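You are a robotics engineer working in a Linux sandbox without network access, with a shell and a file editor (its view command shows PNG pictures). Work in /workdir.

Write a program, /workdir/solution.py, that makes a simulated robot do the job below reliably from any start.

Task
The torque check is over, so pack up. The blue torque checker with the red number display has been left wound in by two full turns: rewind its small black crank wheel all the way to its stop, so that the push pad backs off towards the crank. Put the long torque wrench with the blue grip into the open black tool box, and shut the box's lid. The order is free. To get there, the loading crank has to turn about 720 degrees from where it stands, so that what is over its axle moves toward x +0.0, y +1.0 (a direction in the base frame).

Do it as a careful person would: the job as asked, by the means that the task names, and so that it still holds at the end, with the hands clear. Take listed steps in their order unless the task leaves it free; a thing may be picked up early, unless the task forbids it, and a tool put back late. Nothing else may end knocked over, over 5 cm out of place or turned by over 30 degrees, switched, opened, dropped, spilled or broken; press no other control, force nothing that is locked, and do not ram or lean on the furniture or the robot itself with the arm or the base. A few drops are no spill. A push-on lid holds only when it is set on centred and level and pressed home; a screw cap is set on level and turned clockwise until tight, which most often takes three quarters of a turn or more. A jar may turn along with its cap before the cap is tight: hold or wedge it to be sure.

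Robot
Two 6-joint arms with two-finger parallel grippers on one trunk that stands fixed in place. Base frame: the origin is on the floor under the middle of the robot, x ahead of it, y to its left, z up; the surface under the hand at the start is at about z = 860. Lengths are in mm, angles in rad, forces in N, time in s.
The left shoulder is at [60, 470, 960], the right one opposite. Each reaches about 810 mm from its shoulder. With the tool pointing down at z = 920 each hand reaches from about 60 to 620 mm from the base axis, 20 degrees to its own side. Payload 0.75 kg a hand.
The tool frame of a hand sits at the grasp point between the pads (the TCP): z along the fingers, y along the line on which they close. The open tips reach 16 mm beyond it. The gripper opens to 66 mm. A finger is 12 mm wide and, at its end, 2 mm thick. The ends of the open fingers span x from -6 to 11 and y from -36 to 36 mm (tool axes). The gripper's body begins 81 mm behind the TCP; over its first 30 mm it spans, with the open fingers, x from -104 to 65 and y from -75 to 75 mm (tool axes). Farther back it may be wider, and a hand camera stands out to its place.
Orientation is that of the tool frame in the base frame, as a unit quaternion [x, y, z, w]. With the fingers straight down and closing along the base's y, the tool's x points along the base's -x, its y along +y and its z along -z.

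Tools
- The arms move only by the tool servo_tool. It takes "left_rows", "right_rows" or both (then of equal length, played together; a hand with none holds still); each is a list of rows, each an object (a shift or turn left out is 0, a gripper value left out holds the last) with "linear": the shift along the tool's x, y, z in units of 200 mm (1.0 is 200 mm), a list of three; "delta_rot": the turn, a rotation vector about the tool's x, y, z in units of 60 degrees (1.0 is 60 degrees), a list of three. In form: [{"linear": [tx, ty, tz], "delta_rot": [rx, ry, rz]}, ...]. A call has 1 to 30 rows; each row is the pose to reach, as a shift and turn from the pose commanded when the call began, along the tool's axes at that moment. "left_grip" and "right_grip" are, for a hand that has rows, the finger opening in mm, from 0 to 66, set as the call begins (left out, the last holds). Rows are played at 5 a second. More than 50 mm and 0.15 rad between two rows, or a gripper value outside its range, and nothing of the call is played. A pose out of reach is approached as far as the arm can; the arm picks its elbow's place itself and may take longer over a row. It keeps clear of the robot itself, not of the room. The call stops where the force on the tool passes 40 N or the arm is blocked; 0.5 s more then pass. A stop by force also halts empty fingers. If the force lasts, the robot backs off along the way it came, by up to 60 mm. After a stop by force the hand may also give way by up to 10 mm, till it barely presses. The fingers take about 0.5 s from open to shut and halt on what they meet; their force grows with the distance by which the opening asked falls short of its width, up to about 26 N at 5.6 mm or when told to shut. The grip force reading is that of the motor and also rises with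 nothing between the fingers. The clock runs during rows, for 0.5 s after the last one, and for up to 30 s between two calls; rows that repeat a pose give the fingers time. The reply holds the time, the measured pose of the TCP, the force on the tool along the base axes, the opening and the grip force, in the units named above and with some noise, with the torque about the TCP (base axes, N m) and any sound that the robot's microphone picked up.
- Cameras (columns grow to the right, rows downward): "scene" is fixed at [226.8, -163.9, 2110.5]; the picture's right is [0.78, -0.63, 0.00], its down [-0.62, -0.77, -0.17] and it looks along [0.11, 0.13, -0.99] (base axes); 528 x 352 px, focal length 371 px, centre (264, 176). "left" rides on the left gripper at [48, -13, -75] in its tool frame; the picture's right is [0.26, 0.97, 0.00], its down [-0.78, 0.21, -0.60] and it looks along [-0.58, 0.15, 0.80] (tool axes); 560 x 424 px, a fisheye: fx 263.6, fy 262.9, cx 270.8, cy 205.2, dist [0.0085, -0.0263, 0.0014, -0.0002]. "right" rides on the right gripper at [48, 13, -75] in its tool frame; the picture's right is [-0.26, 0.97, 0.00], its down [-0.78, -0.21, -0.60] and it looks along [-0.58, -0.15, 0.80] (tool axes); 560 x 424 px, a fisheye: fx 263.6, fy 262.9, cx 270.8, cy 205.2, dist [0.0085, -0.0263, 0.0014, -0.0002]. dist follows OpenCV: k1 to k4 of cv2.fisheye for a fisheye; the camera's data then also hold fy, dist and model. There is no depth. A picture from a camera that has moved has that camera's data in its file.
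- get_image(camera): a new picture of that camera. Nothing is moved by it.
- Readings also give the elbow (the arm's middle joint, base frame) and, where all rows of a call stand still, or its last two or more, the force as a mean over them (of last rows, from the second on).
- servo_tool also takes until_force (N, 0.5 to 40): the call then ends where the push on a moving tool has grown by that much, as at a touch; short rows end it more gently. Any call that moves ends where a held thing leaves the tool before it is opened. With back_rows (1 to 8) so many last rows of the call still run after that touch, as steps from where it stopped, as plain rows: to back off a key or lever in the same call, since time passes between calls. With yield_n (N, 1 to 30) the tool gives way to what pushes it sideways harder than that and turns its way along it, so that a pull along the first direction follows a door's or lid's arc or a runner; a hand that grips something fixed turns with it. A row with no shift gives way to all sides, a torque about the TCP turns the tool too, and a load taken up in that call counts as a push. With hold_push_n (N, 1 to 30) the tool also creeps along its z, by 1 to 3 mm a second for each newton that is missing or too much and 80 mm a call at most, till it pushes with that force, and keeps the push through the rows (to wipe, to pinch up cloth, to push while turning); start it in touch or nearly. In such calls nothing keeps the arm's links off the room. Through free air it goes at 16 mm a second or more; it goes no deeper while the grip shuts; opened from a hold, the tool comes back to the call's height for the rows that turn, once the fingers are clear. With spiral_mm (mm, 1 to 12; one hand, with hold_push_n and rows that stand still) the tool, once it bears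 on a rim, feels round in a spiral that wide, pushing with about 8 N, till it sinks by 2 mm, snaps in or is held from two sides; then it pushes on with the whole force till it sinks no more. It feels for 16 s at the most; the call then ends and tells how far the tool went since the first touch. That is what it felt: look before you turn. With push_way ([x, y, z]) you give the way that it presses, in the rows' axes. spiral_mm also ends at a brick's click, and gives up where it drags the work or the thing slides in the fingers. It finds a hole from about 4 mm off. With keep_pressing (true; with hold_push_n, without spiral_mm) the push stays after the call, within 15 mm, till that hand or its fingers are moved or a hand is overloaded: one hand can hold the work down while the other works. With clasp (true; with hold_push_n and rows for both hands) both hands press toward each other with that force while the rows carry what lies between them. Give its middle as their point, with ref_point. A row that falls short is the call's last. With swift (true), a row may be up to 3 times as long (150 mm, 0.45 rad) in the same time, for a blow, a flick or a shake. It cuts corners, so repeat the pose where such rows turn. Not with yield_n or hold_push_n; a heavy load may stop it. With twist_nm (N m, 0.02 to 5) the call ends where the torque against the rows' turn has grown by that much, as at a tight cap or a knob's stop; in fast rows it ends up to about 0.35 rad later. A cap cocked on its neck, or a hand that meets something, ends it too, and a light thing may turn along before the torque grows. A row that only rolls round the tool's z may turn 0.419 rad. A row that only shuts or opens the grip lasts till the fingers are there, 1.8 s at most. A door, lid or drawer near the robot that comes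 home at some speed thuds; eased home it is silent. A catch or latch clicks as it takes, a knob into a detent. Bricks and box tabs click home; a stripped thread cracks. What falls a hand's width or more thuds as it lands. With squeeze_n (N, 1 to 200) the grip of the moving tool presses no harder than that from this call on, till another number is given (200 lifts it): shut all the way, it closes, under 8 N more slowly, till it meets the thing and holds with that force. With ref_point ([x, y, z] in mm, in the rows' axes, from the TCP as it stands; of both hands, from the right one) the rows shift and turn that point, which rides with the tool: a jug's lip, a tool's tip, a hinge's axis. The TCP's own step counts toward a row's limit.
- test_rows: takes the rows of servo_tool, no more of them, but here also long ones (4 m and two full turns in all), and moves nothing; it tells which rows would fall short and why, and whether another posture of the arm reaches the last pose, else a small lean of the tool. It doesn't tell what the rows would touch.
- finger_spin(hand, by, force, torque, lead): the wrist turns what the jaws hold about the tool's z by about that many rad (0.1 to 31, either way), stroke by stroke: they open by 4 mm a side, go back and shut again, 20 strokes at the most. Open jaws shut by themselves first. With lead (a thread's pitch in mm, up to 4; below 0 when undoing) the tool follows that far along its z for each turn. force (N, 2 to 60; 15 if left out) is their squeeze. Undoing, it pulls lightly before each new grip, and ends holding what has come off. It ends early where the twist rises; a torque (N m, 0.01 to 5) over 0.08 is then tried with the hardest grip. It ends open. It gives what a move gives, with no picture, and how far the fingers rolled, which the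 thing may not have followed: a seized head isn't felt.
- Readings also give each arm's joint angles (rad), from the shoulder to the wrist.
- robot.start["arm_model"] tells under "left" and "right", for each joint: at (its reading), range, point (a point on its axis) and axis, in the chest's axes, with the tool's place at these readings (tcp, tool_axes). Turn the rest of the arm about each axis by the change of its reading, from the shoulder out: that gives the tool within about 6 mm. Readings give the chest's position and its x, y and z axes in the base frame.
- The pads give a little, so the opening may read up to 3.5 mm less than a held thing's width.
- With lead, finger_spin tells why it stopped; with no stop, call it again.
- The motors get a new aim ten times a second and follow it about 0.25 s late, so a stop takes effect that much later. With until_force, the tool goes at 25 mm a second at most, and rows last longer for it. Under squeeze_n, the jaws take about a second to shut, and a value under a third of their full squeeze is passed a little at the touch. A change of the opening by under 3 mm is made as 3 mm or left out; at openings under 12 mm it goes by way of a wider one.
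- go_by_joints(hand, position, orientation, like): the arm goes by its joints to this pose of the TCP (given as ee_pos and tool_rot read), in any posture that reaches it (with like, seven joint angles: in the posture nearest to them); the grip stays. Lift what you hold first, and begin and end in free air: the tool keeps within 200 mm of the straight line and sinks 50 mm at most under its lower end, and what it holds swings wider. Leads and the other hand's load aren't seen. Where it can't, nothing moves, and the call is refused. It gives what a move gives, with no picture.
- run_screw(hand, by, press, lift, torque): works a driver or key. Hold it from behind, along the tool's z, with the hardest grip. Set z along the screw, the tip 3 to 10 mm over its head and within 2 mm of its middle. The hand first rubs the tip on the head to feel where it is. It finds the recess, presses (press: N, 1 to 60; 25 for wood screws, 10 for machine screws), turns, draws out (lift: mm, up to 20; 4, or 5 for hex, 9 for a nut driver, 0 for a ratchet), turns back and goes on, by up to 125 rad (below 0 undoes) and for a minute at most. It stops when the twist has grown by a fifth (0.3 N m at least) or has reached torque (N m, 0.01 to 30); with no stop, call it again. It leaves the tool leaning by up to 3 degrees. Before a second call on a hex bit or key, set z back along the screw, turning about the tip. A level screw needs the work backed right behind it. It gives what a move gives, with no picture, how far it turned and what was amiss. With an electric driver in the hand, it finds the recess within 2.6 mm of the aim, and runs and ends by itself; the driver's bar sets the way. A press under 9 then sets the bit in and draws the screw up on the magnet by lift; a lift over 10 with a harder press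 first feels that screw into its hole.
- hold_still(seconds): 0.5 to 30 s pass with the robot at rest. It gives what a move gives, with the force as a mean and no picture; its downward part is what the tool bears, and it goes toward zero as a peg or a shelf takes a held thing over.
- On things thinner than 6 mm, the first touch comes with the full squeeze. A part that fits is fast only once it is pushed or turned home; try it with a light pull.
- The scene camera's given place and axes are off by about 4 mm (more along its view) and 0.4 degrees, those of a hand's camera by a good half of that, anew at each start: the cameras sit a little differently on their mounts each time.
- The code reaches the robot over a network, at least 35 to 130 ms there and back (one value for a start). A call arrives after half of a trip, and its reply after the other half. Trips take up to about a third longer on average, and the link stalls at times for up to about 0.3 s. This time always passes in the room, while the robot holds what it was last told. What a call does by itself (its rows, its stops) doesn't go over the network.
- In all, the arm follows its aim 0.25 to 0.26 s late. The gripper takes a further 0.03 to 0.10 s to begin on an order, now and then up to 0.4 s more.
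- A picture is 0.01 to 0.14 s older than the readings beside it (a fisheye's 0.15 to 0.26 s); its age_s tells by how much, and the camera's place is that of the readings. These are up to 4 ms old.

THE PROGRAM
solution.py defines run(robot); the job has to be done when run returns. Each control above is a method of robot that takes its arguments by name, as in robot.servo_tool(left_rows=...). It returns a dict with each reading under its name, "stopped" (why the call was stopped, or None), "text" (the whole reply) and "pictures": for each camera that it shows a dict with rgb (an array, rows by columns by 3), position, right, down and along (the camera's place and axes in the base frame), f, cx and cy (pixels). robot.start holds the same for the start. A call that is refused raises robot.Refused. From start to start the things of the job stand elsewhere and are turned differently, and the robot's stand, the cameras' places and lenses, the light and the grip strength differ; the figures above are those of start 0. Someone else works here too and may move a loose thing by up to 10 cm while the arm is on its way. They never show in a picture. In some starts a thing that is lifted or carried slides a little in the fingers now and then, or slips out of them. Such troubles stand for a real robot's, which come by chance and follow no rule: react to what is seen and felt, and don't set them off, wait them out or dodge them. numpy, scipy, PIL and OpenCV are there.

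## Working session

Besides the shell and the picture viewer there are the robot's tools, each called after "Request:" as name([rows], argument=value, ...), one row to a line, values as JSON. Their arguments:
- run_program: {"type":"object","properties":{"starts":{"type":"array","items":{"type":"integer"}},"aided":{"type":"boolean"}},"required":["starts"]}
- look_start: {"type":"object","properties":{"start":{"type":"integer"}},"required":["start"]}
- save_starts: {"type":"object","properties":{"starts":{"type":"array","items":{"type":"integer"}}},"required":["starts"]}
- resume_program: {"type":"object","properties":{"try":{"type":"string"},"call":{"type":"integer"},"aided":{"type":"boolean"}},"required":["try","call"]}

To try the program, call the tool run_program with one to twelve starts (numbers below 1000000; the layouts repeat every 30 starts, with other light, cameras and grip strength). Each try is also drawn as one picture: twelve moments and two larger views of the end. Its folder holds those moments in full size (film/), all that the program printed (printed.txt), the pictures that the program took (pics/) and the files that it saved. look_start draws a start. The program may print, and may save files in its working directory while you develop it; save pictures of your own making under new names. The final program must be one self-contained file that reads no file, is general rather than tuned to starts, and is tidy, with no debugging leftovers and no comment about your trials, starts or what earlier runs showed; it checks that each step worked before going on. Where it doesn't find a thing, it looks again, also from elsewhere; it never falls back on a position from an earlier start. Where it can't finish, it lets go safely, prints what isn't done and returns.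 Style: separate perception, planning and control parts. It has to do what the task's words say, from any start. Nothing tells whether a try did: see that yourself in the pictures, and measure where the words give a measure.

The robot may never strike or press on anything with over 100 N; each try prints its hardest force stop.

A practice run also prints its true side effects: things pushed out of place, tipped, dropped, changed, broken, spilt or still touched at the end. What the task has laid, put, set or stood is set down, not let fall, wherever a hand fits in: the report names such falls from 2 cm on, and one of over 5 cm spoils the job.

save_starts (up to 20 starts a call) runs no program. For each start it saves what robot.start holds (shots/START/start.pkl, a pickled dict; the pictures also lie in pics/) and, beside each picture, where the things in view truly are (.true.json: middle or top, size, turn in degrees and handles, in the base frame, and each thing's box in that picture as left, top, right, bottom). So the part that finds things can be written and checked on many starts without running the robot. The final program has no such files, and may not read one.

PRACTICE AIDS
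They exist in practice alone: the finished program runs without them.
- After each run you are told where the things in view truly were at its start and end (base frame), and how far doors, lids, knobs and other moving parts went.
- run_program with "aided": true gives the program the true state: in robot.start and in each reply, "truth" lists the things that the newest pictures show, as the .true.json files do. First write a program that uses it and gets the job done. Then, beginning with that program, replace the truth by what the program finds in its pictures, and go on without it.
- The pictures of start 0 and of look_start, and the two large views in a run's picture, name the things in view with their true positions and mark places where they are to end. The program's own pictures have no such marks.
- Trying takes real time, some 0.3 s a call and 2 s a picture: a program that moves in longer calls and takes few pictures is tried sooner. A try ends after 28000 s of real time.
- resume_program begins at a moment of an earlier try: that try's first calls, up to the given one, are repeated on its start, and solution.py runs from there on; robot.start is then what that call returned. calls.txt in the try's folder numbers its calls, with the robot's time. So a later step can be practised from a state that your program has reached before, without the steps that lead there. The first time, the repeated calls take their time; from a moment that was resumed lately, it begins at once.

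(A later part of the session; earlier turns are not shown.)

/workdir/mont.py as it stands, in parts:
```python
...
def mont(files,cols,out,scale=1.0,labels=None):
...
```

```bash
cd /workdir && cat src/d_planning.py src/arm.py
```

```text
# ======================================================================================
# Planning
# ======================================================================================

class Kinematics:
    """An arm's six joints: waist, shoulder, elbow, forearm roll, wrist bend, tool roll.

    Only postures with the elbow up and a positive wrist bend are used, so a pose has one solution.
    """
    TOOL = np.column_stack([-Z, Y, X])
    LEAST_BEND = 0.2

    def __init__(self, model, chest):
        shoulder, elbow, wrist = (np.array(model["point"][i]) for i in (1, 3, 5))
        self.shoulder = shoulder + chest
        self.upper, self.fore = np.linalg.norm(elbow - shoulder), np.linalg.norm(wrist - elbow)
        self.hand = np.linalg.norm(model["tcp"] - wrist)
        self.crook = np.arctan2((elbow - shoulder)[0], (elbow - shoulder)[2]) - model["at"][1]
        self.low, self.high = np.array(model["range"])[[0, 1, 3, 4, 5, 6]].T
        self.low[4] = self.LEAST_BEND

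    def links(self, q):
        """Elbow position(s) and tool pose(s) for joint angles (..., 6)."""
        waist = turn(Z, q[..., 0])
        elbow = self.shoulder + (waist @ turn(Y, q[..., 1] + self.crook))[..., 2] * self.upper
        forearm = waist @ turn(Y, q[..., 1] + q[..., 2] - np.pi / 2)
        hand = forearm @ turn(X, q[..., 3]) @ turn(Y, q[..., 4]) @ turn(X, q[..., 5])
        return elbow, frame(elbow + forearm[..., 0] * self.fore + hand[..., 0] * self.hand, hand @ self.TOOL)

    def pose(self, q):
        return self.links(q)[1]

    def joints(self, pose):
        """Joint angles for tool pose(s); the arm is stretched out towards what it cannot reach."""
        wrist = pose[..., :3, 3] - pose[..., :3, 2] * self.hand - self.shoulder
        out, up = np.hypot(wrist[..., 0], wrist[..., 1]), wrist[..., 2]
        span = np.hypot(out, up)
        waist = np.arctan2(wrist[..., 1], wrist[..., 0])
        spread = (self.upper ** 2 + span ** 2 - self.fore ** 2) / (2 * self.upper * span)
        lean = np.arctan2(out, up) - np.arccos(np.clip(spread, -1, 1))
        dip = -np.arctan2(up - self.upper * np.cos(lean), out - self.upper * np.sin(lean))
        m = np.swapaxes(turn(Z, waist) @ turn(Y, dip), -1, -2) @ pose[..., :3, :3] @ self.TOOL.T
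        return np.stack([waist, lean - self.crook, dip - lean + self.crook + np.pi / 2,
                         np.arctan2(m[..., 1, 0], -m[..., 2, 0]), np.arccos(np.clip(m[..., 0, 0], -1, 1)),
                         np.arctan2(m[..., 0, 1], m[..., 0, 2])], -1)

    def slack(self, q):
        """How far the joints are from their limits, and the elbow from being straight."""
        to_limits = np.minimum(q - self.low, self.high - q).min(-1)
        return np.minimum(to_limits, q[..., 2] - self.crook - 0.25)


TIP = 16.0


def hand_spheres(opening, tips):
    """Spheres (x, y, z, radius) that cover a hand, in the tool frame."""
    finger = [(15, 16, -38, 12), (17, 18, -58, 12)] + ([(3, 2, 12, 4), (7, 7, -3, 7), (11, 12, -20, 9)] if tips else [])
    spheres = [(i * x, j * (opening / 2 + y), z, r) for x, y, z, r in finger for i in (-1, 1) for j in (-1, 1)]
    spheres += [(x, y, -92, 15) for x in (-8, 10) for y in np.linspace(-61, 61, 6)]
    spheres += [(x, y, z, r) for x, z, r in ((53, -86, 14), (-72, -122, 20), (-96, -116, 20)) for y in (-11, 11)]
    spheres += [(-45, 0, -128, 14), (-5, 0, -120, 28), (0, 0, -157, 35), (0, 0, -197, 38)]
    return np.array(spheres, float)


def wrench_spheres(in_hand):
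    """Spheres that cover a wrench whose pose in the tool frame is `in_hand`."""
    points = carry(in_hand, np.outer(np.linspace(-152, 152, 11), X))
    return np.column_stack([points, np.full(len(points), 16.0)])


def arm_spheres(kin, q, hand):
    """Centres (..., n, 3) and radii of the spheres that cover an arm with its hand."""
    elbow, tool = kin.links(q)
    wrist = tool[..., :3, 3] - tool[..., :3, 2] * kin.hand
    fore, upper = np.linspace(0.13, 1, 8)[:, None], np.linspace(0.15, 0.6, 4)[:, None]
    centres = [carry(tool, hand[:, :3]), wrist[..., None, :] * (1 - fore) + elbow[..., None, :] * fore,
               elbow[..., None, :] * (1 - upper) + kin.shoulder * upper]
    return np.concatenate(centres, -2), np.concatenate([hand[:, 3], [36, 34, 30, 26, 26, 26, 32, 42], [38] * 4])


def arm_solids(kin, q):
    """A resting arm as an obstacle for the other one."""
    elbow, tool = kin.links(q)
    wrist = tool[:3, 3] - tool[:3, 2] * kin.hand
    solids = blocks(tool, (-115, 65, -75, 75, -235, -75), (-30, 30, -62, 62, -75, TIP))
    for start, end in ((kin.shoulder - 100 * Z, kin.shoulder), (kin.shoulder, elbow), (elbow, wrist)):
        along = Rotation.align_vectors([end - start], [X])[0].as_matrix()
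        solids += blocks(frame(start, along), (-35, np.linalg.norm(end - start) + 35, -38, 38, -38, 38))
    return solids


def clearance(kin, q, hand, solids):
    """Least distance between the arm at joint angles (..., 6) and the solids."""
    centres, radii = arm_spheres(kin, q, hand)
    flat = centres.reshape(-1, 3).astype(np.float32)
    least = np.full(len(flat), np.inf, np.float32)
    for pose, half in solids:
        pose = pose.astype(np.float32)
        beyond = np.maximum(np.abs((flat - pose[:3, 3]) @ pose[:3, :3]) - half.astype(np.float32), 0)
        least = np.minimum(least, np.einsum("ij,ij->i", beyond, beyond))
    return (np.sqrt(least).reshape(centres.shape[:-1]) - radii).min(-1)


def room(kin, poses, hand, solids):
    """Rates paths (n, k, 4, 4) by their least clearance, less a charge near the joints' limits.

    `solids` holds one list of obstacles for each of the k steps. Paths that can't be followed get -inf.
    """
    q = kin.joints(poses)
    slack = kin.slack(q).min(-1)
    usable = (slack > 0.04) & (np.abs(np.diff(q, axis=1)).max((1, 2), initial=0) < 1.0)
    rating = np.full(len(poses), -np.inf)
    if usable.any():
        gaps = np.min([clearance(kin, q[usable, k], hand, around) for k, around in enumerate(solids)], 0)
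        rating[usable] = np.minimum(gaps, 28) - 50 * np.maximum(0.22 - slack[usable], 0)
    return rating


def joint_line(start, end, step=0.05):
    travel = np.abs(end - start) * (1, 1, 1, 0.5, 0.5, 0.4)
    return np.linspace(start, end, 2 + int(travel.max() / step))[1:]


def plan_route(kin, start, goal, hand, solids, level=None):
    """Joint angles along a way through free air, by up to two random stopovers.

    `level` is a direction in the tool frame that should stay about level.
    """
    rng = np.random.default_rng(0)
    ends = np.array([start, goal])
    end_gaps = clearance(kin, ends, hand, solids)
    least_slack = min(0.03, kin.slack(ends).min())

    def slope(q):
        return np.zeros(q.shape[:-1]) if level is None else np.abs(kin.pose(q)[..., 2, :3] @ level)

    def free(q, wanted):
        from_ends = np.abs(q[:, None] - ends)[..., :3].max(-1)
        needed = np.minimum(wanted, (end_gaps - 3 + 60 * from_ends).min(-1))
        return ((clearance(kin, q, hand, solids) >= needed) & (kin.slack(q) >= least_slack)
                & (slope(q) < slope(ends).max() + 0.2))

    def length(a, b):
        return np.linalg.norm((a - b) * (1, 1, 1, 0.3, 0.4, 0.2), axis=-1)

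    for wanted in (30, 20, 10):
        if free(joint_line(start, goal), wanted).all():
            return joint_line(start, goal)
        between = kin.pose(start + rng.uniform(-0.1, 1.1, (500, 1)) * (goal - start))
        scale = rng.uniform(0.2, 1, (500, 1))
        swing = spin(scale * rng.normal(0, (0.3, 0.3, 0.5) if level is None else (0.05, 0.05, 0.6), (500, 3)))
        stops = kin.joints(frame(between[:, :3, 3] + scale * rng.normal((0, 0, 60), (120, 120, 90), (500, 3)),
                                 swing @ between[:, :3, :3]))
        stops = stops[free(stops, wanted + 10)][:120]
        first = [s for s in stops if free(joint_line(start, s), wanted).all()]
        last = [s for s in stops if free(joint_line(s, goal), wanted).all()]
        pairs = sorted(((a, b) for a in first for b in last),
                       key=lambda p: length(start, p[0]) + length(*p) + length(p[1], goal))
        for a, b in pairs[:300]:
            if free(joint_line(a, b), wanted).all():
                return np.concatenate([joint_line(start, a), joint_line(a, b), joint_line(b, goal)])
    raise Trouble("there is no free way for the arm")


# ---- the wrench ----------------------------------------------------------------------

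PICK_OPENING, DROP_OPENING, LOOK_HEIGHT = 46.0, 30.0, 110.0
CARRY_HEIGHT = BENCH + Box.RIM + 55


def wrench_grasp(flip, pitch, roll):
    """Tool pose(s) in the frame of a lying wrench, the fingers across the shaft at its balance."""
    rotation = turn(X, roll) @ turn(Y, pitch) @ turn(Z, flip) @ POINTING_DOWN
    return frame(Wrench.BALANCE * X - rotation[..., 2] * (TIP - 10), rotation)


def rising(poses, heights):
    """Paths (n, k, 4, 4) that go straight up from the poses."""
    return shifted(poses[:, None], np.outer(heights, Z))


def rate_placings(kin, box, in_hand, solids):
    """Tool poses that lay a wrench held at `in_hand` on the box's floor, and their ratings."""
    options = lattice((-1, 1), (-12, 0, 12), (-10, 0, 10), rad([-12, -6, 0, 6, 12]))
    end, along, across, roll = options.T
    shaft = unit(in_hand[:3, 0] * (1, 0, 1))
    lying = box.pose @ frame(np.column_stack([along, across, np.full(len(end), box.FLOOR + Wrench.RADIUS)]),
                             turn(Z, (1 - end) * np.pi / 2) @ turn(X, roll))
    upright = np.column_stack([shaft, Y, np.cross(shaft, Y)])
    upright = upright if upright[2, 2] < 0 else upright * (1, -1, -1)
    tools = lying @ np.linalg.inv(frame(in_hand[:3, 3], upright))
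    paths = rising(tools, np.linspace(0, CARRY_HEIGHT - BENCH - box.FLOOR - Wrench.RADIUS, 4))
    rating = room(kin, paths, hand_spheres(DROP_OPENING, tips=False), [solids] * 4)
    return tools, rating - 0.25 * np.abs(along) - 0.05 * np.abs(across) - 8 * np.abs(roll)


def plan_placing(kin, box, in_hand, solids, start):
    tools, rating = rate_placings(kin, box, in_hand, solids)
    best = np.argmax(rating - 0.7 * np.abs(kin.joints(tools) - start)[:, 3:].sum(-1))
    if rating[best] < 0:
        raise Trouble("the hand can't get the wrench into the box")
    return tools[best]


def plan_pick(kins, wrench, box, solids):
    """Chooses the arm and the grasp (tool pose in the wrench's frame) that suit picking and placing."""
    plans = []
    rolls = rad(np.arange(-28, 29, 7))
    for side, kin in kins.items():
        for flip, pitch in lattice((0, np.pi), rad(np.arange(-48, 49, 8))):
            grasps = wrench_grasp(flip, pitch, rolls)
            paths = rising(wrench.pose @ grasps, (0, 40, LOOK_HEIGHT, CARRY_HEIGHT - BENCH))
            picks = room(kin, paths, hand_spheres(PICK_OPENING, tips=False), [solids[side]] * 4) - 22 * np.abs(rolls)
            best = np.argmax(picks)
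            if picks[best] > -10:
                tools, places = rate_placings(kin, box, np.linalg.inv(grasps[best]), solids[side])
                travel = np.abs(kin.joints(tools) - kin.joints(paths[best, -1]))[:, 3:].sum(-1)
                twist = abs(kin.joints(paths[best, -1])[5])
                both = np.minimum(picks[best], places + 6) + 0.4 * (picks[best] + places)
                plans.append(((both - 0.7 * travel).max() - 9 * abs(pitch) - 0.7 * twist, side, grasps[best]))
    rating, side, grasp = max(plans, key=lambda plan: plan[0], default=(-np.inf, None, None))
    if rating < -15:
        raise Trouble("no hand can take the wrench from where it lies to the box")
    return side, grasp


# ---- the lid -------------------------------------------------------------------------

PINCH_OPENING, STAND_OFF = 50.0, 50.0


@dataclass(frozen=True)
class Stroke:
    """A hand's part in shutting the lid: its poses in the lid's frame at a first and a last lid angle."""
    side: str
    angles: tuple
    holds: np.ndarray
    rating: float

    def poses(self, box, angles):
        part = np.clip((np.asarray(angles) - self.angles[0]) / (self.angles[1] - self.angles[0]), 0, 1)
        return box.lid_pose(angles) @ blend_holds(self.holds[0], self.holds[1], part)


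def blend_holds(first, last, part):
    """Poses between two that share the place of their fingertips."""
    swing = rotation_vector(last[..., :3, :3] @ np.swapaxes(first[..., :3, :3], -1, -2))
    rotation = spin(part[:, None] * swing[..., None, :]) @ first[..., None, :3, :3]
    tips = first[..., :3, 3] + TIP * first[..., :3, 2]
    return frame(tips[..., None, :] - TIP * rotation[..., 2], rotation)


def backed_off(poses, distance=STAND_OFF):
    return poses @ frame(-distance * Z)


def plan_push(kins, box, solids, start):
    """The best way to push the lid from the angle `start` to shut with the fingertips on its top."""
    angles = np.linspace(start, 0, 7)
    tilt, bearing, roll = lattice(rad([10, 25, 38, 50]), rad(np.arange(0, 360, 30)), rad(np.arange(0, 360, 45))).T
    rotations = turn(Z, bearing) @ turn(Y, tilt) @ turn(Z, roll - bearing) @ POINTING_DOWN
    hand, best = hand_spheres(0, tips=False), None
    for side, kin in kins.items():
        around = [solids[side] + replace(box, lid=angle).solids() for angle in angles]
        for along in (-145, -100, -50, 0, 50, 100, 145):
            holds = frame(np.array([along, -170, box.LID_TOP]) - TIP * rotations[..., 2], rotations)
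            ends = []
            for k in (0, -1):
                poses = box.lid_pose(angles[k]) @ holds
                rating = room(kin, np.stack([poses, backed_off(poses)], 1), hand, [around[k]] * 2) - 6 * tilt
                kept = np.argsort(-rating)[:40]
                kept = kept[rating[kept] > 0]
                ends.append((kept, rating[kept], kin.joints(poses[kept])))
            (firsts, first_rating, first_q), (lasts, last_rating, last_q) = ends
            travel = np.abs(first_q[:, None] - last_q)[..., 3:].sum(-1)
            promise = np.minimum(first_rating[:, None], last_rating) - 2.5 * travel - 0.02 * abs(along)
            if not promise.size:
                continue
            i, j = np.unravel_index(np.argsort(-promise, axis=None)[:25], promise.shape)
            paths = box.lid_pose(angles) @ blend_holds(holds[firsts[i]], holds[lasts[j]], np.linspace(0, 1, 7))
            rating = promise[i, j] + np.minimum(room(kin, paths, hand, around) - 20, 0)
            k = np.argmax(rating)
            if best is None or rating[k] > best.rating:
                best = Stroke(side, (start, 0.0), holds[[firsts[i[k]], lasts[j[k]]]], rating[k])
    return best if best and best.rating > -5 else None


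def plan_pull(kins, box, solids, end):
    """The best way to pinch the lid's front wall and draw the lid forward to the angle `end`."""
    angles = np.linspace(box.lid, end, 5)
    along, slant, flip = lattice((-160, -63, 63, 160), rad(np.arange(-60, 61, 10)), (0, np.pi)).T
    rotations = turn(Y, slant) @ turn(Z, flip)
    rim = np.column_stack([along, np.full(len(along), box.LID_FRONT + 1), np.full(len(along), 15.0)])
    holds = frame(rim, rotations)
    paths = box.lid_pose(angles) @ holds[:, None]
    paths = np.concatenate([backed_off(paths[:, :1], 75), paths, backed_off(paths[:, -1:], 75)], 1)
    best = None
    for side, kin in kins.items():
        around = [solids[side] + replace(box, lid=angle).solids() for angle in (angles[0], *angles, end)]
        rating = room(kin, paths, hand_spheres(PINCH_OPENING, tips=False), around)
        travel = np.abs(np.diff(kin.joints(paths), axis=1))[..., 3:].sum((1, 2))
        rating -= 6 * np.abs(slant) + 0.05 * np.abs(along) + 1.5 * travel
        k = np.argmax(rating)
        if best is None or rating[k] > best.rating:
            best = Stroke(side, (box.lid, end), holds[[k, k]], rating[k])
    return best if best.rating > -5 else None
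class Arm:
    """Drives one arm. The soft joints trail their command, so each command leads by that lag."""
    LAG = np.array([0.004, 0.016, 0.010, 0.006, 0.006, 0.005])
    ROWS_PER_CALL = 30

    def __init__(self, robot, side):
        self.robot, self.side = robot, side
        self.kin = Kinematics(robot.start["arm_model"][side], np.array(robot.start["chest position"]))
        self.reading = robot.start
        self.commanded = self.pose
        self.sense = np.zeros(6)
        self.bias = np.array([0, -0.006, 0, 0, 0, 0])

    @property
    def pose(self):
        rotation = Rotation.from_quat(self.reading[self.side + "_tool_rot"]).as_matrix()
        return frame(self.reading[self.side + "_ee_pos"], rotation)

    @property
    def joints(self):
        return self.kin.joints(self.pose)

    @property
    def opening(self):
        return self.reading[self.side + "_opening"]

    @property
    def force(self):
        return np.array(self.reading[self.side + "_force"])

    def _play(self, commands, **options):
        """Sends commanded poses as rows. Returns False if the robot stopped the move."""
        for first in range(0, len(commands), self.ROWS_PER_CALL):
            part = commands[first:first + self.ROWS_PER_CALL]
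            rows = [{"linear": (step[:3, 3] / 200).tolist(),
                     "delta_rot": (rotation_vector(step[:3, :3]) / rad(60)).tolist()}
                    for step in np.linalg.inv(self.commanded) @ np.array(part)]
            self.reading = self.robot.servo_tool(**{self.side + "_rows": rows}, **options)
            self.commanded = part[-1]
            if self.reading["stopped"]:
                self.commanded, self.sense = self.pose, np.zeros(6)
                return False
        return True

    def follow(self, poses, **options):
        """Takes the tool through the poses, one row each. Returns False if the robot stopped it."""
        before, commands = self.joints, [self.commanded]
        for q in self.kin.joints(np.array(poses)):
            self.sense = np.clip(self.sense + (q - before) / 0.004, -1, 1)
            before = q
            command = self.kin.pose(q + self.LAG * self.sense + self.bias)
            commands += list(pose_line(commands[-1], command, 45, 0.14))
        return self._play(commands[1:], **options)

    def move(self, goal, step=20, **options):
        return self.follow(pose_line(self.pose, goal, step), **options)

    def settle(self, goal, step=20, within=2.0):
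        """Moves straight to a goal in free air and corrects what the joints fall short."""
        for _ in range(3):
            if not self.move(goal, step):
                return False
            self.bias = np.clip(self.bias + 0.7 * (self.kin.joints(goal) - self.joints), -0.04, 0.04)
            if np.linalg.norm(self.pose[:3, 3] - goal[:3, 3]) < within:
                break
        return True

    def grip(self, opening, squeeze=200, rows=3):
        self._play([self.commanded] * rows, **{self.side + "_grip": opening, "squeeze_n": squeeze})
```

```bash
cd /workdir && cat solution.py; cat dev/dbg.py dev/cam.py dev/offl.py dev/t_plan.py mont.py
```

```text
"""Packs up a torque checking bench: wrench into the tool box, lid shut, crank wound back.

Lengths are in mm and angles in rad, in the robot's base frame. Poses are 4x4 matrices.
"""
from dataclasses import dataclass, replace

import cv2
import numpy as np
from scipy.spatial.transform import Rotation

rad = np.radians
X, Y, Z = np.eye(3)


class Trouble(Exception):
    """A step did not work."""


# ======================================================================================
# Geometry
# ======================================================================================

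def unit(v):
    v = np.asarray(v, float)
    return v / np.maximum(np.linalg.norm(v, axis=-1, keepdims=True), 1e-9)


def wrap(angle):
    return (angle + np.pi) % (2 * np.pi) - np.pi


def frame(position=(0, 0, 0), rotation=np.eye(3)):
    """Pose(s) from position(s) and rotation matrix(es)."""
    position, rotation = np.asarray(position, float), np.asarray(rotation, float)
    pose = np.zeros(np.broadcast_shapes(position.shape[:-1], rotation.shape[:-2]) + (4, 4))
    pose[..., :3, :3], pose[..., :3, 3], pose[..., 3, 3] = rotation, position, 1
    return pose


def spin(vector):
    """Rotation matrix(es) of rotation vector(s)."""
    vector = np.asarray(vector, float)
    return Rotation.from_rotvec(vector.reshape(-1, 3)).as_matrix().reshape(vector.shape + (3,))


def turn(axis, angle):
    """Rotation matrix(es) about one axis."""
    return spin(np.multiply.outer(angle, axis))


def rotation_vector(rotation):
    return Rotation.from_matrix(rotation).as_rotvec()


def carry(pose, points):
    """Points (..., n, 3) given in the frame(s) `pose`, in the parent frame."""
    return points @ np.swapaxes(pose[..., :3, :3], -1, -2) + pose[..., None, :3, 3]


def shifted(pose, offset):
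    return frame(pose[..., :3, 3] + offset, pose[..., :3, :3])


def flat_pose(x, y, z, yaw):
    return frame(np.stack(np.broadcast_arrays(x, y, z), -1), turn(Z, yaw))


def heading(pose):
    return np.arctan2(pose[..., 1, 0], pose[..., 0, 0])


def pose_line(start, end, step, step_turn=0.08):
    """Evenly spaced poses after `start`, up to and including `end`."""
    shift = end[:3, 3] - start[:3, 3]
    swing = rotation_vector(end[:3, :3] @ start[:3, :3].T)
    count = int(max(1, np.ceil(np.linalg.norm(shift) / step), np.ceil(np.linalg.norm(swing) / step_turn)))
    part = np.arange(1, count + 1)[:, None] / count
    return frame(start[:3, 3] + part * shift, spin(part * swing) @ start[:3, :3])


def lattice(*axes):
    """All combinations of the values on the axes, one per row."""
    return np.stack(np.meshgrid(*axes, indexing="ij"), -1).reshape(-1, len(axes))


POINTING_DOWN = np.column_stack([-X, Y, -Z])
class Kinematics:
    """An arm's six joints: waist, shoulder, elbow, forearm roll, wrist bend, tool roll.

    Only postures with the elbow up and a positive wrist bend are used, so a pose has one solution.
    """
    TOOL = np.column_stack([-Z, Y, X])
    LEAST_BEND = 0.2

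    def __init__(self, model, chest):
        shoulder, elbow, wrist = (np.array(model["point"][i]) for i in (1, 3, 5))
        self.shoulder = shoulder + chest
        self.upper, self.fore = np.linalg.norm(elbow - shoulder), np.linalg.norm(wrist - elbow)
        self.hand = np.linalg.norm(model["tcp"] - wrist)
        self.crook = np.arctan2((elbow - shoulder)[0], (elbow - shoulder)[2]) - model["at"][1]
        self.low, self.high = np.array(model["range"])[[0, 1, 3, 4, 5, 6]].T
        self.low[4] = self.LEAST_BEND

    def links(self, q):
        """Elbow position(s) and tool pose(s) for joint angles (..., 6)."""
        waist = turn(Z, q[..., 0])
        elbow = self.shoulder + (waist @ turn(Y, q[..., 1] + self.crook))[..., 2] * self.upper
        forearm = waist @ turn(Y, q[..., 1] + q[..., 2] - np.pi / 2)
        hand = forearm @ turn(X, q[..., 3]) @ turn(Y, q[..., 4]) @ turn(X, q[..., 5])
        return elbow, frame(elbow + forearm[..., 0] * self.fore + hand[..., 0] * self.hand, hand @ self.TOOL)

    def pose(self, q):
        return self.links(q)[1]

    def joints(self, pose):
        """Joint angles for tool pose(s); the arm is stretched out towards what it cannot reach."""
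        wrist = pose[..., :3, 3] - pose[..., :3, 2] * self.hand - self.shoulder
        out, up = np.hypot(wrist[..., 0], wrist[..., 1]), wrist[..., 2]
        span = np.hypot(out, up)
        waist = np.arctan2(wrist[..., 1], wrist[..., 0])
        spread = (self.upper ** 2 + span ** 2 - self.fore ** 2) / (2 * self.upper * span)
        lean = np.arctan2(out, up) - np.arccos(np.clip(spread, -1, 1))
        dip = -np.arctan2(up - self.upper * np.cos(lean), out - self.upper * np.sin(lean))
        m = np.swapaxes(turn(Z, waist) @ turn(Y, dip), -1, -2) @ pose[..., :3, :3] @ self.TOOL.T
        return np.stack([waist, lean - self.crook, dip - lean + self.crook + np.pi / 2,
                         np.arctan2(m[..., 1, 0], -m[..., 2, 0]), np.arccos(np.clip(m[..., 0, 0], -1, 1)),
                         np.arctan2(m[..., 0, 1], m[..., 0, 2])], -1)

    def slack(self, q):
        """How far the joints are from their limits, and the elbow from being straight."""
        to_limits = np.minimum(q - self.low, self.high - q).min(-1)
        return np.minimum(to_limits, q[..., 2] - self.crook - 0.25)
class Arm:
    """Drives one arm. The soft joints trail their command, so each command leads by that lag."""
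    LAG = np.array([0.004, 0.016, 0.010, 0.006, 0.006, 0.005])
    ROWS_PER_CALL = 30

    def __init__(self, robot, side):
        self.robot, self.side = robot, side
        self.kin = Kinematics(robot.start["arm_model"][side], np.array(robot.start["chest position"]))
        self.reading = robot.start
        self.commanded = self.pose
        self.sense = np.zeros(6)
        self.bias = np.array([0, -0.006, 0, 0, 0, 0])

    @property
    def pose(self):
        rotation = Rotation.from_quat(self.reading[self.side + "_tool_rot"]).as_matrix()
        return frame(self.reading[self.side + "_ee_pos"], rotation)

    @property
    def joints(self):
        return self.kin.joints(self.pose)

    @property
    def opening(self):
        return self.reading[self.side + "_opening"]

    @property
    def force(self):
        return np.array(self.reading[self.side + "_force"])

    def _play(self, commands, **options):
        """Sends commanded poses as rows. Returns False if the robot stopped the move."""
        for first in range(0, len(commands), self.ROWS_PER_CALL):
            part = commands[first:first + self.ROWS_PER_CALL]
            rows = [{"linear": (step[:3, 3] / 200).tolist(),
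                     "delta_rot": (rotation_vector(step[:3, :3]) / rad(60)).tolist()}
                    for step in np.linalg.inv(self.commanded) @ np.array(part)]
            self.reading = self.robot.servo_tool(**{self.side + "_rows": rows}, **options)
            self.commanded = part[-1]
            if self.reading["stopped"]:
                self.commanded, self.sense = self.pose, np.zeros(6)
                return False
        return True

    def follow(self, poses, **options):
        """Takes the tool through the poses, one row each. Returns False if the robot stopped it."""
        before, commands = self.joints, [self.commanded]
        for q in self.kin.joints(np.array(poses)):
            self.sense = np.clip(self.sense + (q - before) / 0.004, -1, 1)
            before = q
            command = self.kin.pose(q + self.LAG * self.sense + self.bias)
            commands += list(pose_line(commands[-1], command, 45, 0.14))
        return self._play(commands[1:], **options)

    def move(self, goal, step=20, **options):
        return self.follow(pose_line(self.pose, goal, step), **options)

    def settle(self, goal, step=20, within=2.0):
        """Moves straight to a goal in free air and corrects what the joints fall short."""
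        for _ in range(3):
            if not self.move(goal, step):
                return False
            self.bias = np.clip(self.bias + 0.7 * (self.kin.joints(goal) - self.joints), -0.04, 0.04)
            if np.linalg.norm(self.pose[:3, 3] - goal[:3, 3]) < within:
                break
        return True

    def grip(self, opening, squeeze=200, rows=3):
        self._play([self.commanded] * rows, **{self.side + "_grip": opening, "squeeze_n": squeeze})
import pickle
np.set_printoptions(precision=1,suppress=True,linewidth=220)
_LOG=open('log.txt','w')
def log(*a): print(*a,file=_LOG,flush=True)
def truth(rep):
    t=rep['truth']
    if isinstance(t,dict): t=t.get('things',t)
    return {x['name']:x for x in t}
def extra(rep):
    return [l for l in rep['text'].split('\n') if not l.startswith(('left','right','chest','time_s'))]
def run(robot):
    L=Arm(robot,'left'); th=truth(robot.start)
    piv=np.array(th['loading crank']['pivot']); C=piv+[-43,0,0]
    lean=rad(35); R=turn(X,-lean)@turn(Y,-rad(10))@POINTING_DOWN
    ed=turn(X,-lean)@-Z
    def at(a,d): return frame(C+35*np.array([0,np.sin(a),np.cos(a)])+ed*(d-16),R)
    def rep(tag):
        t=truth(L.reading); c=t['loading crank']; ang=rad(720-c['now']); P=C+35*np.array([0,np.sin(ang),np.cos(ang)])
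        rel=(P-L.pose[:3,3]); 
        log(tag,'t',L.reading['time_s'],'true %.1f'%(720-c['now']),'d %.1f lat %.1f x %.1f'%(16-rel@ed,rel@R[:,1],rel[0]),'open',L.opening,'gf',L.reading['left_grasp_force'],'F',L.force,'lag',L.pose[:3,3]-L.commanded[:3,3],'pad',t.get('torque checker push pad',{}).get('now'),extra(L.reading))
        return ang
    L.settle(at(0,-110),35); robot.get_image(camera='left')
    L.settle(at(0,-50)); robot.get_image(camera='left')
    L.grip(30)
    sq=8 if piv[1]<400 else 16
    stations=[(0,130,10,22),(130,240,6,14),(240,360,26,14)]
    a=0
    for k in range(2):
        for a0,a1,d0,d1 in stations:
            a0+=360*k; a1+=360*k
            L.grip(22); L.settle(at(a,d0),8,1.5); rep('open'); L.grip(0,sq); a=rep('shut')
            if k==0: robot.get_image(camera='left')
            n=4
            for i in range(n):
                f=(i+np.arange(1,5)/4)/n
                ok=L.follow([at(rad(a0+(a1-a0)*x),d0+(d1-d0)*x) for x in f])
                a=rep('  cmd %.0f d %.1f'%(a0+(a1-a0)*f[-1],d0+(d1-d0)*f[-1]))
                if not ok: return
    P=at(rad(720),14)
    for s in (5,10,15,20):
        L.move(shifted(P,R[:,1]*s),3); rep('push %d'%s)
    robot.get_image(camera='left')
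    L.move(L.pose); rep('relax')
    L.grip(40); rep('opened'); L.settle(at(0,-50)); robot.get_image(camera='left'); rep('away'); robot.get_image(camera='scene')
import pickle
np.set_printoptions(precision=1,suppress=True,linewidth=220)
_LOG=open('log.txt','w')
def log(*a): print(*a,file=_LOG,flush=True)
def truth(rep):
    t=rep['truth']
    if isinstance(t,dict): t=t.get('things',t)
    return {x['name']:x for x in t}
def extra(rep):
    return [l for l in rep['text'].split('\n') if not l.startswith(('left','right','chest','time_s'))]
import numpy as np, cv2, json
def load(path):
    p=json.load(open(path[:-4]+'.json')); p['rgb']=cv2.imread(path)[:,:,::-1].copy(); return p
def proj(p,X):
    X=np.asarray(X,float)-np.asarray(p['position']); c=np.stack([X@np.asarray(p[k]) for k in('right','down','along')],-1)
    if p.get('model')=='fisheye':
        r=np.hypot(c[...,0],c[...,1])+1e-9; t=np.arctan2(r,c[...,2]); k=p['dist']; td=t*(1+k[0]*t**2+k[1]*t**4+k[2]*t**6+k[3]*t**8)
        return np.stack([p['cx']+p['f']*td*c[...,0]/r,p['cy']+p['fy']*td*c[...,1]/r],-1)
    return np.stack([p['cx']+p['f']*c[...,0]/c[...,2],p['cy']+p['f']*c[...,1]/c[...,2]],-1)
def warp(p,origin,u,v,ur,vr,res):
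    a=np.arange(ur[0],ur[1],res); b=np.arange(vr[0],vr[1],res)
    X=np.asarray(origin,float)+a[None,:,None]*np.asarray(u,float)+b[:,None,None]*np.asarray(v,float)
    m=proj(p,X).astype(np.float32)
    return cv2.remap(np.ascontiguousarray(p['rgb'][:,:,::-1]),m[...,0],m[...,1],cv2.INTER_CUBIC)
def grid(im,ur,vr,res,step,col=(0,255,255)):
    ov=im.copy()
    for a in np.arange(np.ceil(ur[0]/step)*step,ur[1],step):
        x=int(round((a-ur[0])/res)); cv2.line(ov,(x,0),(x,im.shape[0]),col,1)
    for b in np.arange(np.ceil(vr[0]/step)*step,vr[1],step):
        y=int(round((b-vr[0])/res)); cv2.line(ov,(0,y),(im.shape[1],y),col,1)
    im=cv2.addWeighted(ov,0.25,im,0.75,0)
    for a in np.arange(np.ceil(ur[0]/step)*step,ur[1],step):
        cv2.putText(im,str(int(a)),(int((a-ur[0])/res)-8,10),0,0.33,(0,0,255),1)
    for b in np.arange(np.ceil(vr[0]/step)*step,vr[1],step):
        cv2.putText(im,str(int(b)),(0,int((b-vr[0])/res)+4),0,0.33,(0,0,255),1)
    return im
def gamma(im,g): return (255*(im/255.)**g).astype(np.uint8)
def truth_of(s):
    th={}
    for c in ['scene','left','right']:
        for t in json.load(open(f'/workdir/shots/{s}/pics/000_{c}.true.json'))['things']: th[t['name']]=t
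    return th
import sys,pickle,json,time; sys.path.insert(0,'/tmp'); sys.path.insert(0,'/workdir/dev')
import numpy as np
from sol import *
from cam import truth_of
np.set_printoptions(precision=2,suppress=True,linewidth=220)
def things(th):
    lid=th['tool box lid']; c=np.array(th['tool box']['centre'])
    box=Box(flat_pose(c[0],c[1],BENCH,rad(th['tool box']['yaw'])),rad(lid['now']))
    w=th['torque wrench']; wr=Wrench(flat_pose(*w['centre'],rad(w['yaw'])))
    ch=Checker(frame(th['loading crank']['pivot']))
    return box,wr,ch
def start(s): return pickle.load(open(f'/workdir/shots/{s}/start.pkl','rb'))
def kins_of(st):
    kins={s:Kinematics(st['arm_model'][s],np.array(st['chest position'])) for s in('left','right')}
    q={s:kins[s].joints(frame(st[s+'_ee_pos'],Rotation.from_quat(st[s+'_tool_rot']).as_matrix())) for s in kins}
    return kins,q
other={'left':'right','right':'left'}
from offl import *
for s in map(int,sys.argv[1:]):
    st=start(s); box,wr,ch=things(truth_of(s)); kins,q=kins_of(st)
    fixed={sd:ch.solids()+ch.surroundings()+arm_solids(kins[other[sd]],q[other[sd]]) for sd in kins}
    sol={sd:fixed[sd]+box.solids() for sd in kins}
    t=time.time()
    try:
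        side,g=plan_pick(kins,wr,box,sol); K=kins[side]; pick=wr.pose@g; inh=np.linalg.inv(g)
        place=plan_placing(K,box,inh,sol[side],K.joints(pick))
        up=shifted(pick,Z*(CARRY_HEIGHT-873)); over=shifted(place,Z*(CARRY_HEIGHT-880))
        t1=time.time()
        r=plan_route(K,K.joints(up),K.joints(over),np.vstack([hand_spheres(16,True),wrench_spheres(inh)]),sol[side],inh[:3,0])
        loc=np.linalg.inv(box.pose)@place
        print(s,side,'pick z',g[:3,2],'cl %.0f'%clearance(K,K.joints(pick),hand_spheres(46,False),sol[side]),'place',loc[:2,3],loc[:3,2],'cl %.0f slack %.2f'%(clearance(K,K.joints(place),hand_spheres(30,False),sol[side]),K.slack(K.joints(place))),'route',len(r),'maxz %.0f'%K.pose(r)[:,2,3].max(),'t %.1f %.1f'%(t1-t,time.time()-t1))
    except Trouble as e: print(s,'TROUBLE',e)
    t=time.time()
    f=lambda p: None if p is None else (p.side,round(float(p.rating)),int(p.holds[0,0,3]))
    print('     push',[f(plan_push(kins,box,fixed,rad(a))) for a in(105,70,55)],'pull',[f(plan_pull(kins,box,fixed,rad(a))) for a in (70,55)],'t %.1f'%(time.time()-t))
import sys,cv2,numpy as np
def mont(files,cols,out,scale=1.0,labels=None):
    ims=[cv2.imread(f) if isinstance(f,str) else f for f in files]
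    ims=[cv2.resize(i,None,fx=scale,fy=scale,interpolation=cv2.INTER_CUBIC if scale>1 else cv2.INTER_AREA) for i in ims]
    h=max(i.shape[0] for i in ims); w=max(i.shape[1] for i in ims)
    rows=(len(ims)+cols-1)//cols
    M=np.zeros((rows*h,cols*w,3),np.uint8)
    for k,i in enumerate(ims):
        r,c=divmod(k,cols); M[r*h:r*h+i.shape[0],c*w:c*w+i.shape[1]]=i
        if labels: cv2.putText(M,str(labels[k]),(c*w+4,r*h+18),0,0.6,(0,255,255),2)
    cv2.imwrite(out,M)
if __name__=='__main__':
    mont(sys.argv[4:],int(sys.argv[2]),sys.argv[1],float(sys.argv[3]),[f.split('/')[-1][:-4] for f in sys.argv[4:]])
```

```bash
cd /workdir && ls shots/0 shots/0/pics; python3 - <<'E'
from mont import mont
mont([f'shots/{s}/pics/000_scene.png' for s in range(0,9)],3,'v/m0.png',1.0,list(range(9)))
mont([f'shots/{s}/pics/000_scene.png' for s in range(9,20)],3,'v/m1.png',1.0,list(range(9,20)))
E
cat shots/0/pics/000_scene.true.json | head -c 3000; cat shots/0/pics/000_scene.json
```

```text
shots/0:
pics
start.pkl

shots/0/pics:
000_left.json
000_left.png
000_left.true.json
000_right.json
000_right.png
000_right.true.json
000_scene.json
000_scene.png
000_scene.true.json
{"time_s": 0.0, "things": [{"name": "loading crank", "centre": [458.0, 370.0, 919.0], "handles": [[427.0, 370.0, 950.0]], "moves": "turns", "axis": [1.0, 0.0, 0.0], "pivot": [470.0, 370.0, 915.0], "now": 720.0, "shut_open": [0.0, 1080.0], "box": [205, 61, 230, 85]}, {"name": "torque wrench", "centre": [414.0, -419.0, 873.0], "size": [332.0, 30.0, 26.0], "yaw": 0.0, "tilt": 0, "foot_top_z": [860.0, 886.0], "box": [319, 229, 400, 300]}, {"name": "tool box", "centre": [447.0, -216.0, 921.0], "size": [400.0, 208.0, 123.0], "yaw": -18.0, "tilt": 0, "foot_top_z": [860.0, 983.0], "box": [260, 154, 405, 262]}, {"name": "tool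 box lid", "centre": [502.0, -50.0, 1077.0], "handles": [[499.0, -58.0, 1189.0]], "moves": "turns", "axis": [-0.95, 0.31, 0.0], "pivot": [480.0, -115.0, 984.0], "now": 105.0, "shut_open": [0.0, 105.0], "box": [246, 103, 393, 196]}, {"name": "tool battery", "centre": [500.0, -559.0, 892.0], "size": [70.0, 50.0, 64.0], "yaw": -90.0, "tilt": 0, "foot_top_z": [860.0, 924.0], "box": [397, 269, 426, 292]}, {"name": "torque checker push pad", "centre": [574.0, 370.0, 919.0], "moves": "slides", "axis": [-1.0, 0.0, 0.0], "now": -0.0, "shut_open": [0.0, 26.0], "box": [242, 48, 251, 57]}, {"name": "red rag", "centre": [403.0, -751.0, 861.0], "corners": [[525.0, -813.0, 861.0], [463.0, -626.0, 861.0], [274.0, -688.0, 861.0], [336.0, -875.0, 862.0]], "top_z": 863.0, "own_corners": [[274.0, -688.0, 861.0], [336.0, -875.0, 862.0], [525.0, -813.0, 861.0], [463.0, -626.0, 861.0]], "lies_open": 1.0, "box": [404, 312, 467, 352]}]}{"position": [226.8, -163.9, 2110.5], "right": [0.7774, -0.629, 0.0], "down": [-0.6196, -0.7659, -0.1718], "along": [0.1081, 0.1336, -0.9851], "f": 370.6, "cx": 264.0, "cy": 176.0, "age_s": 0.046}
```

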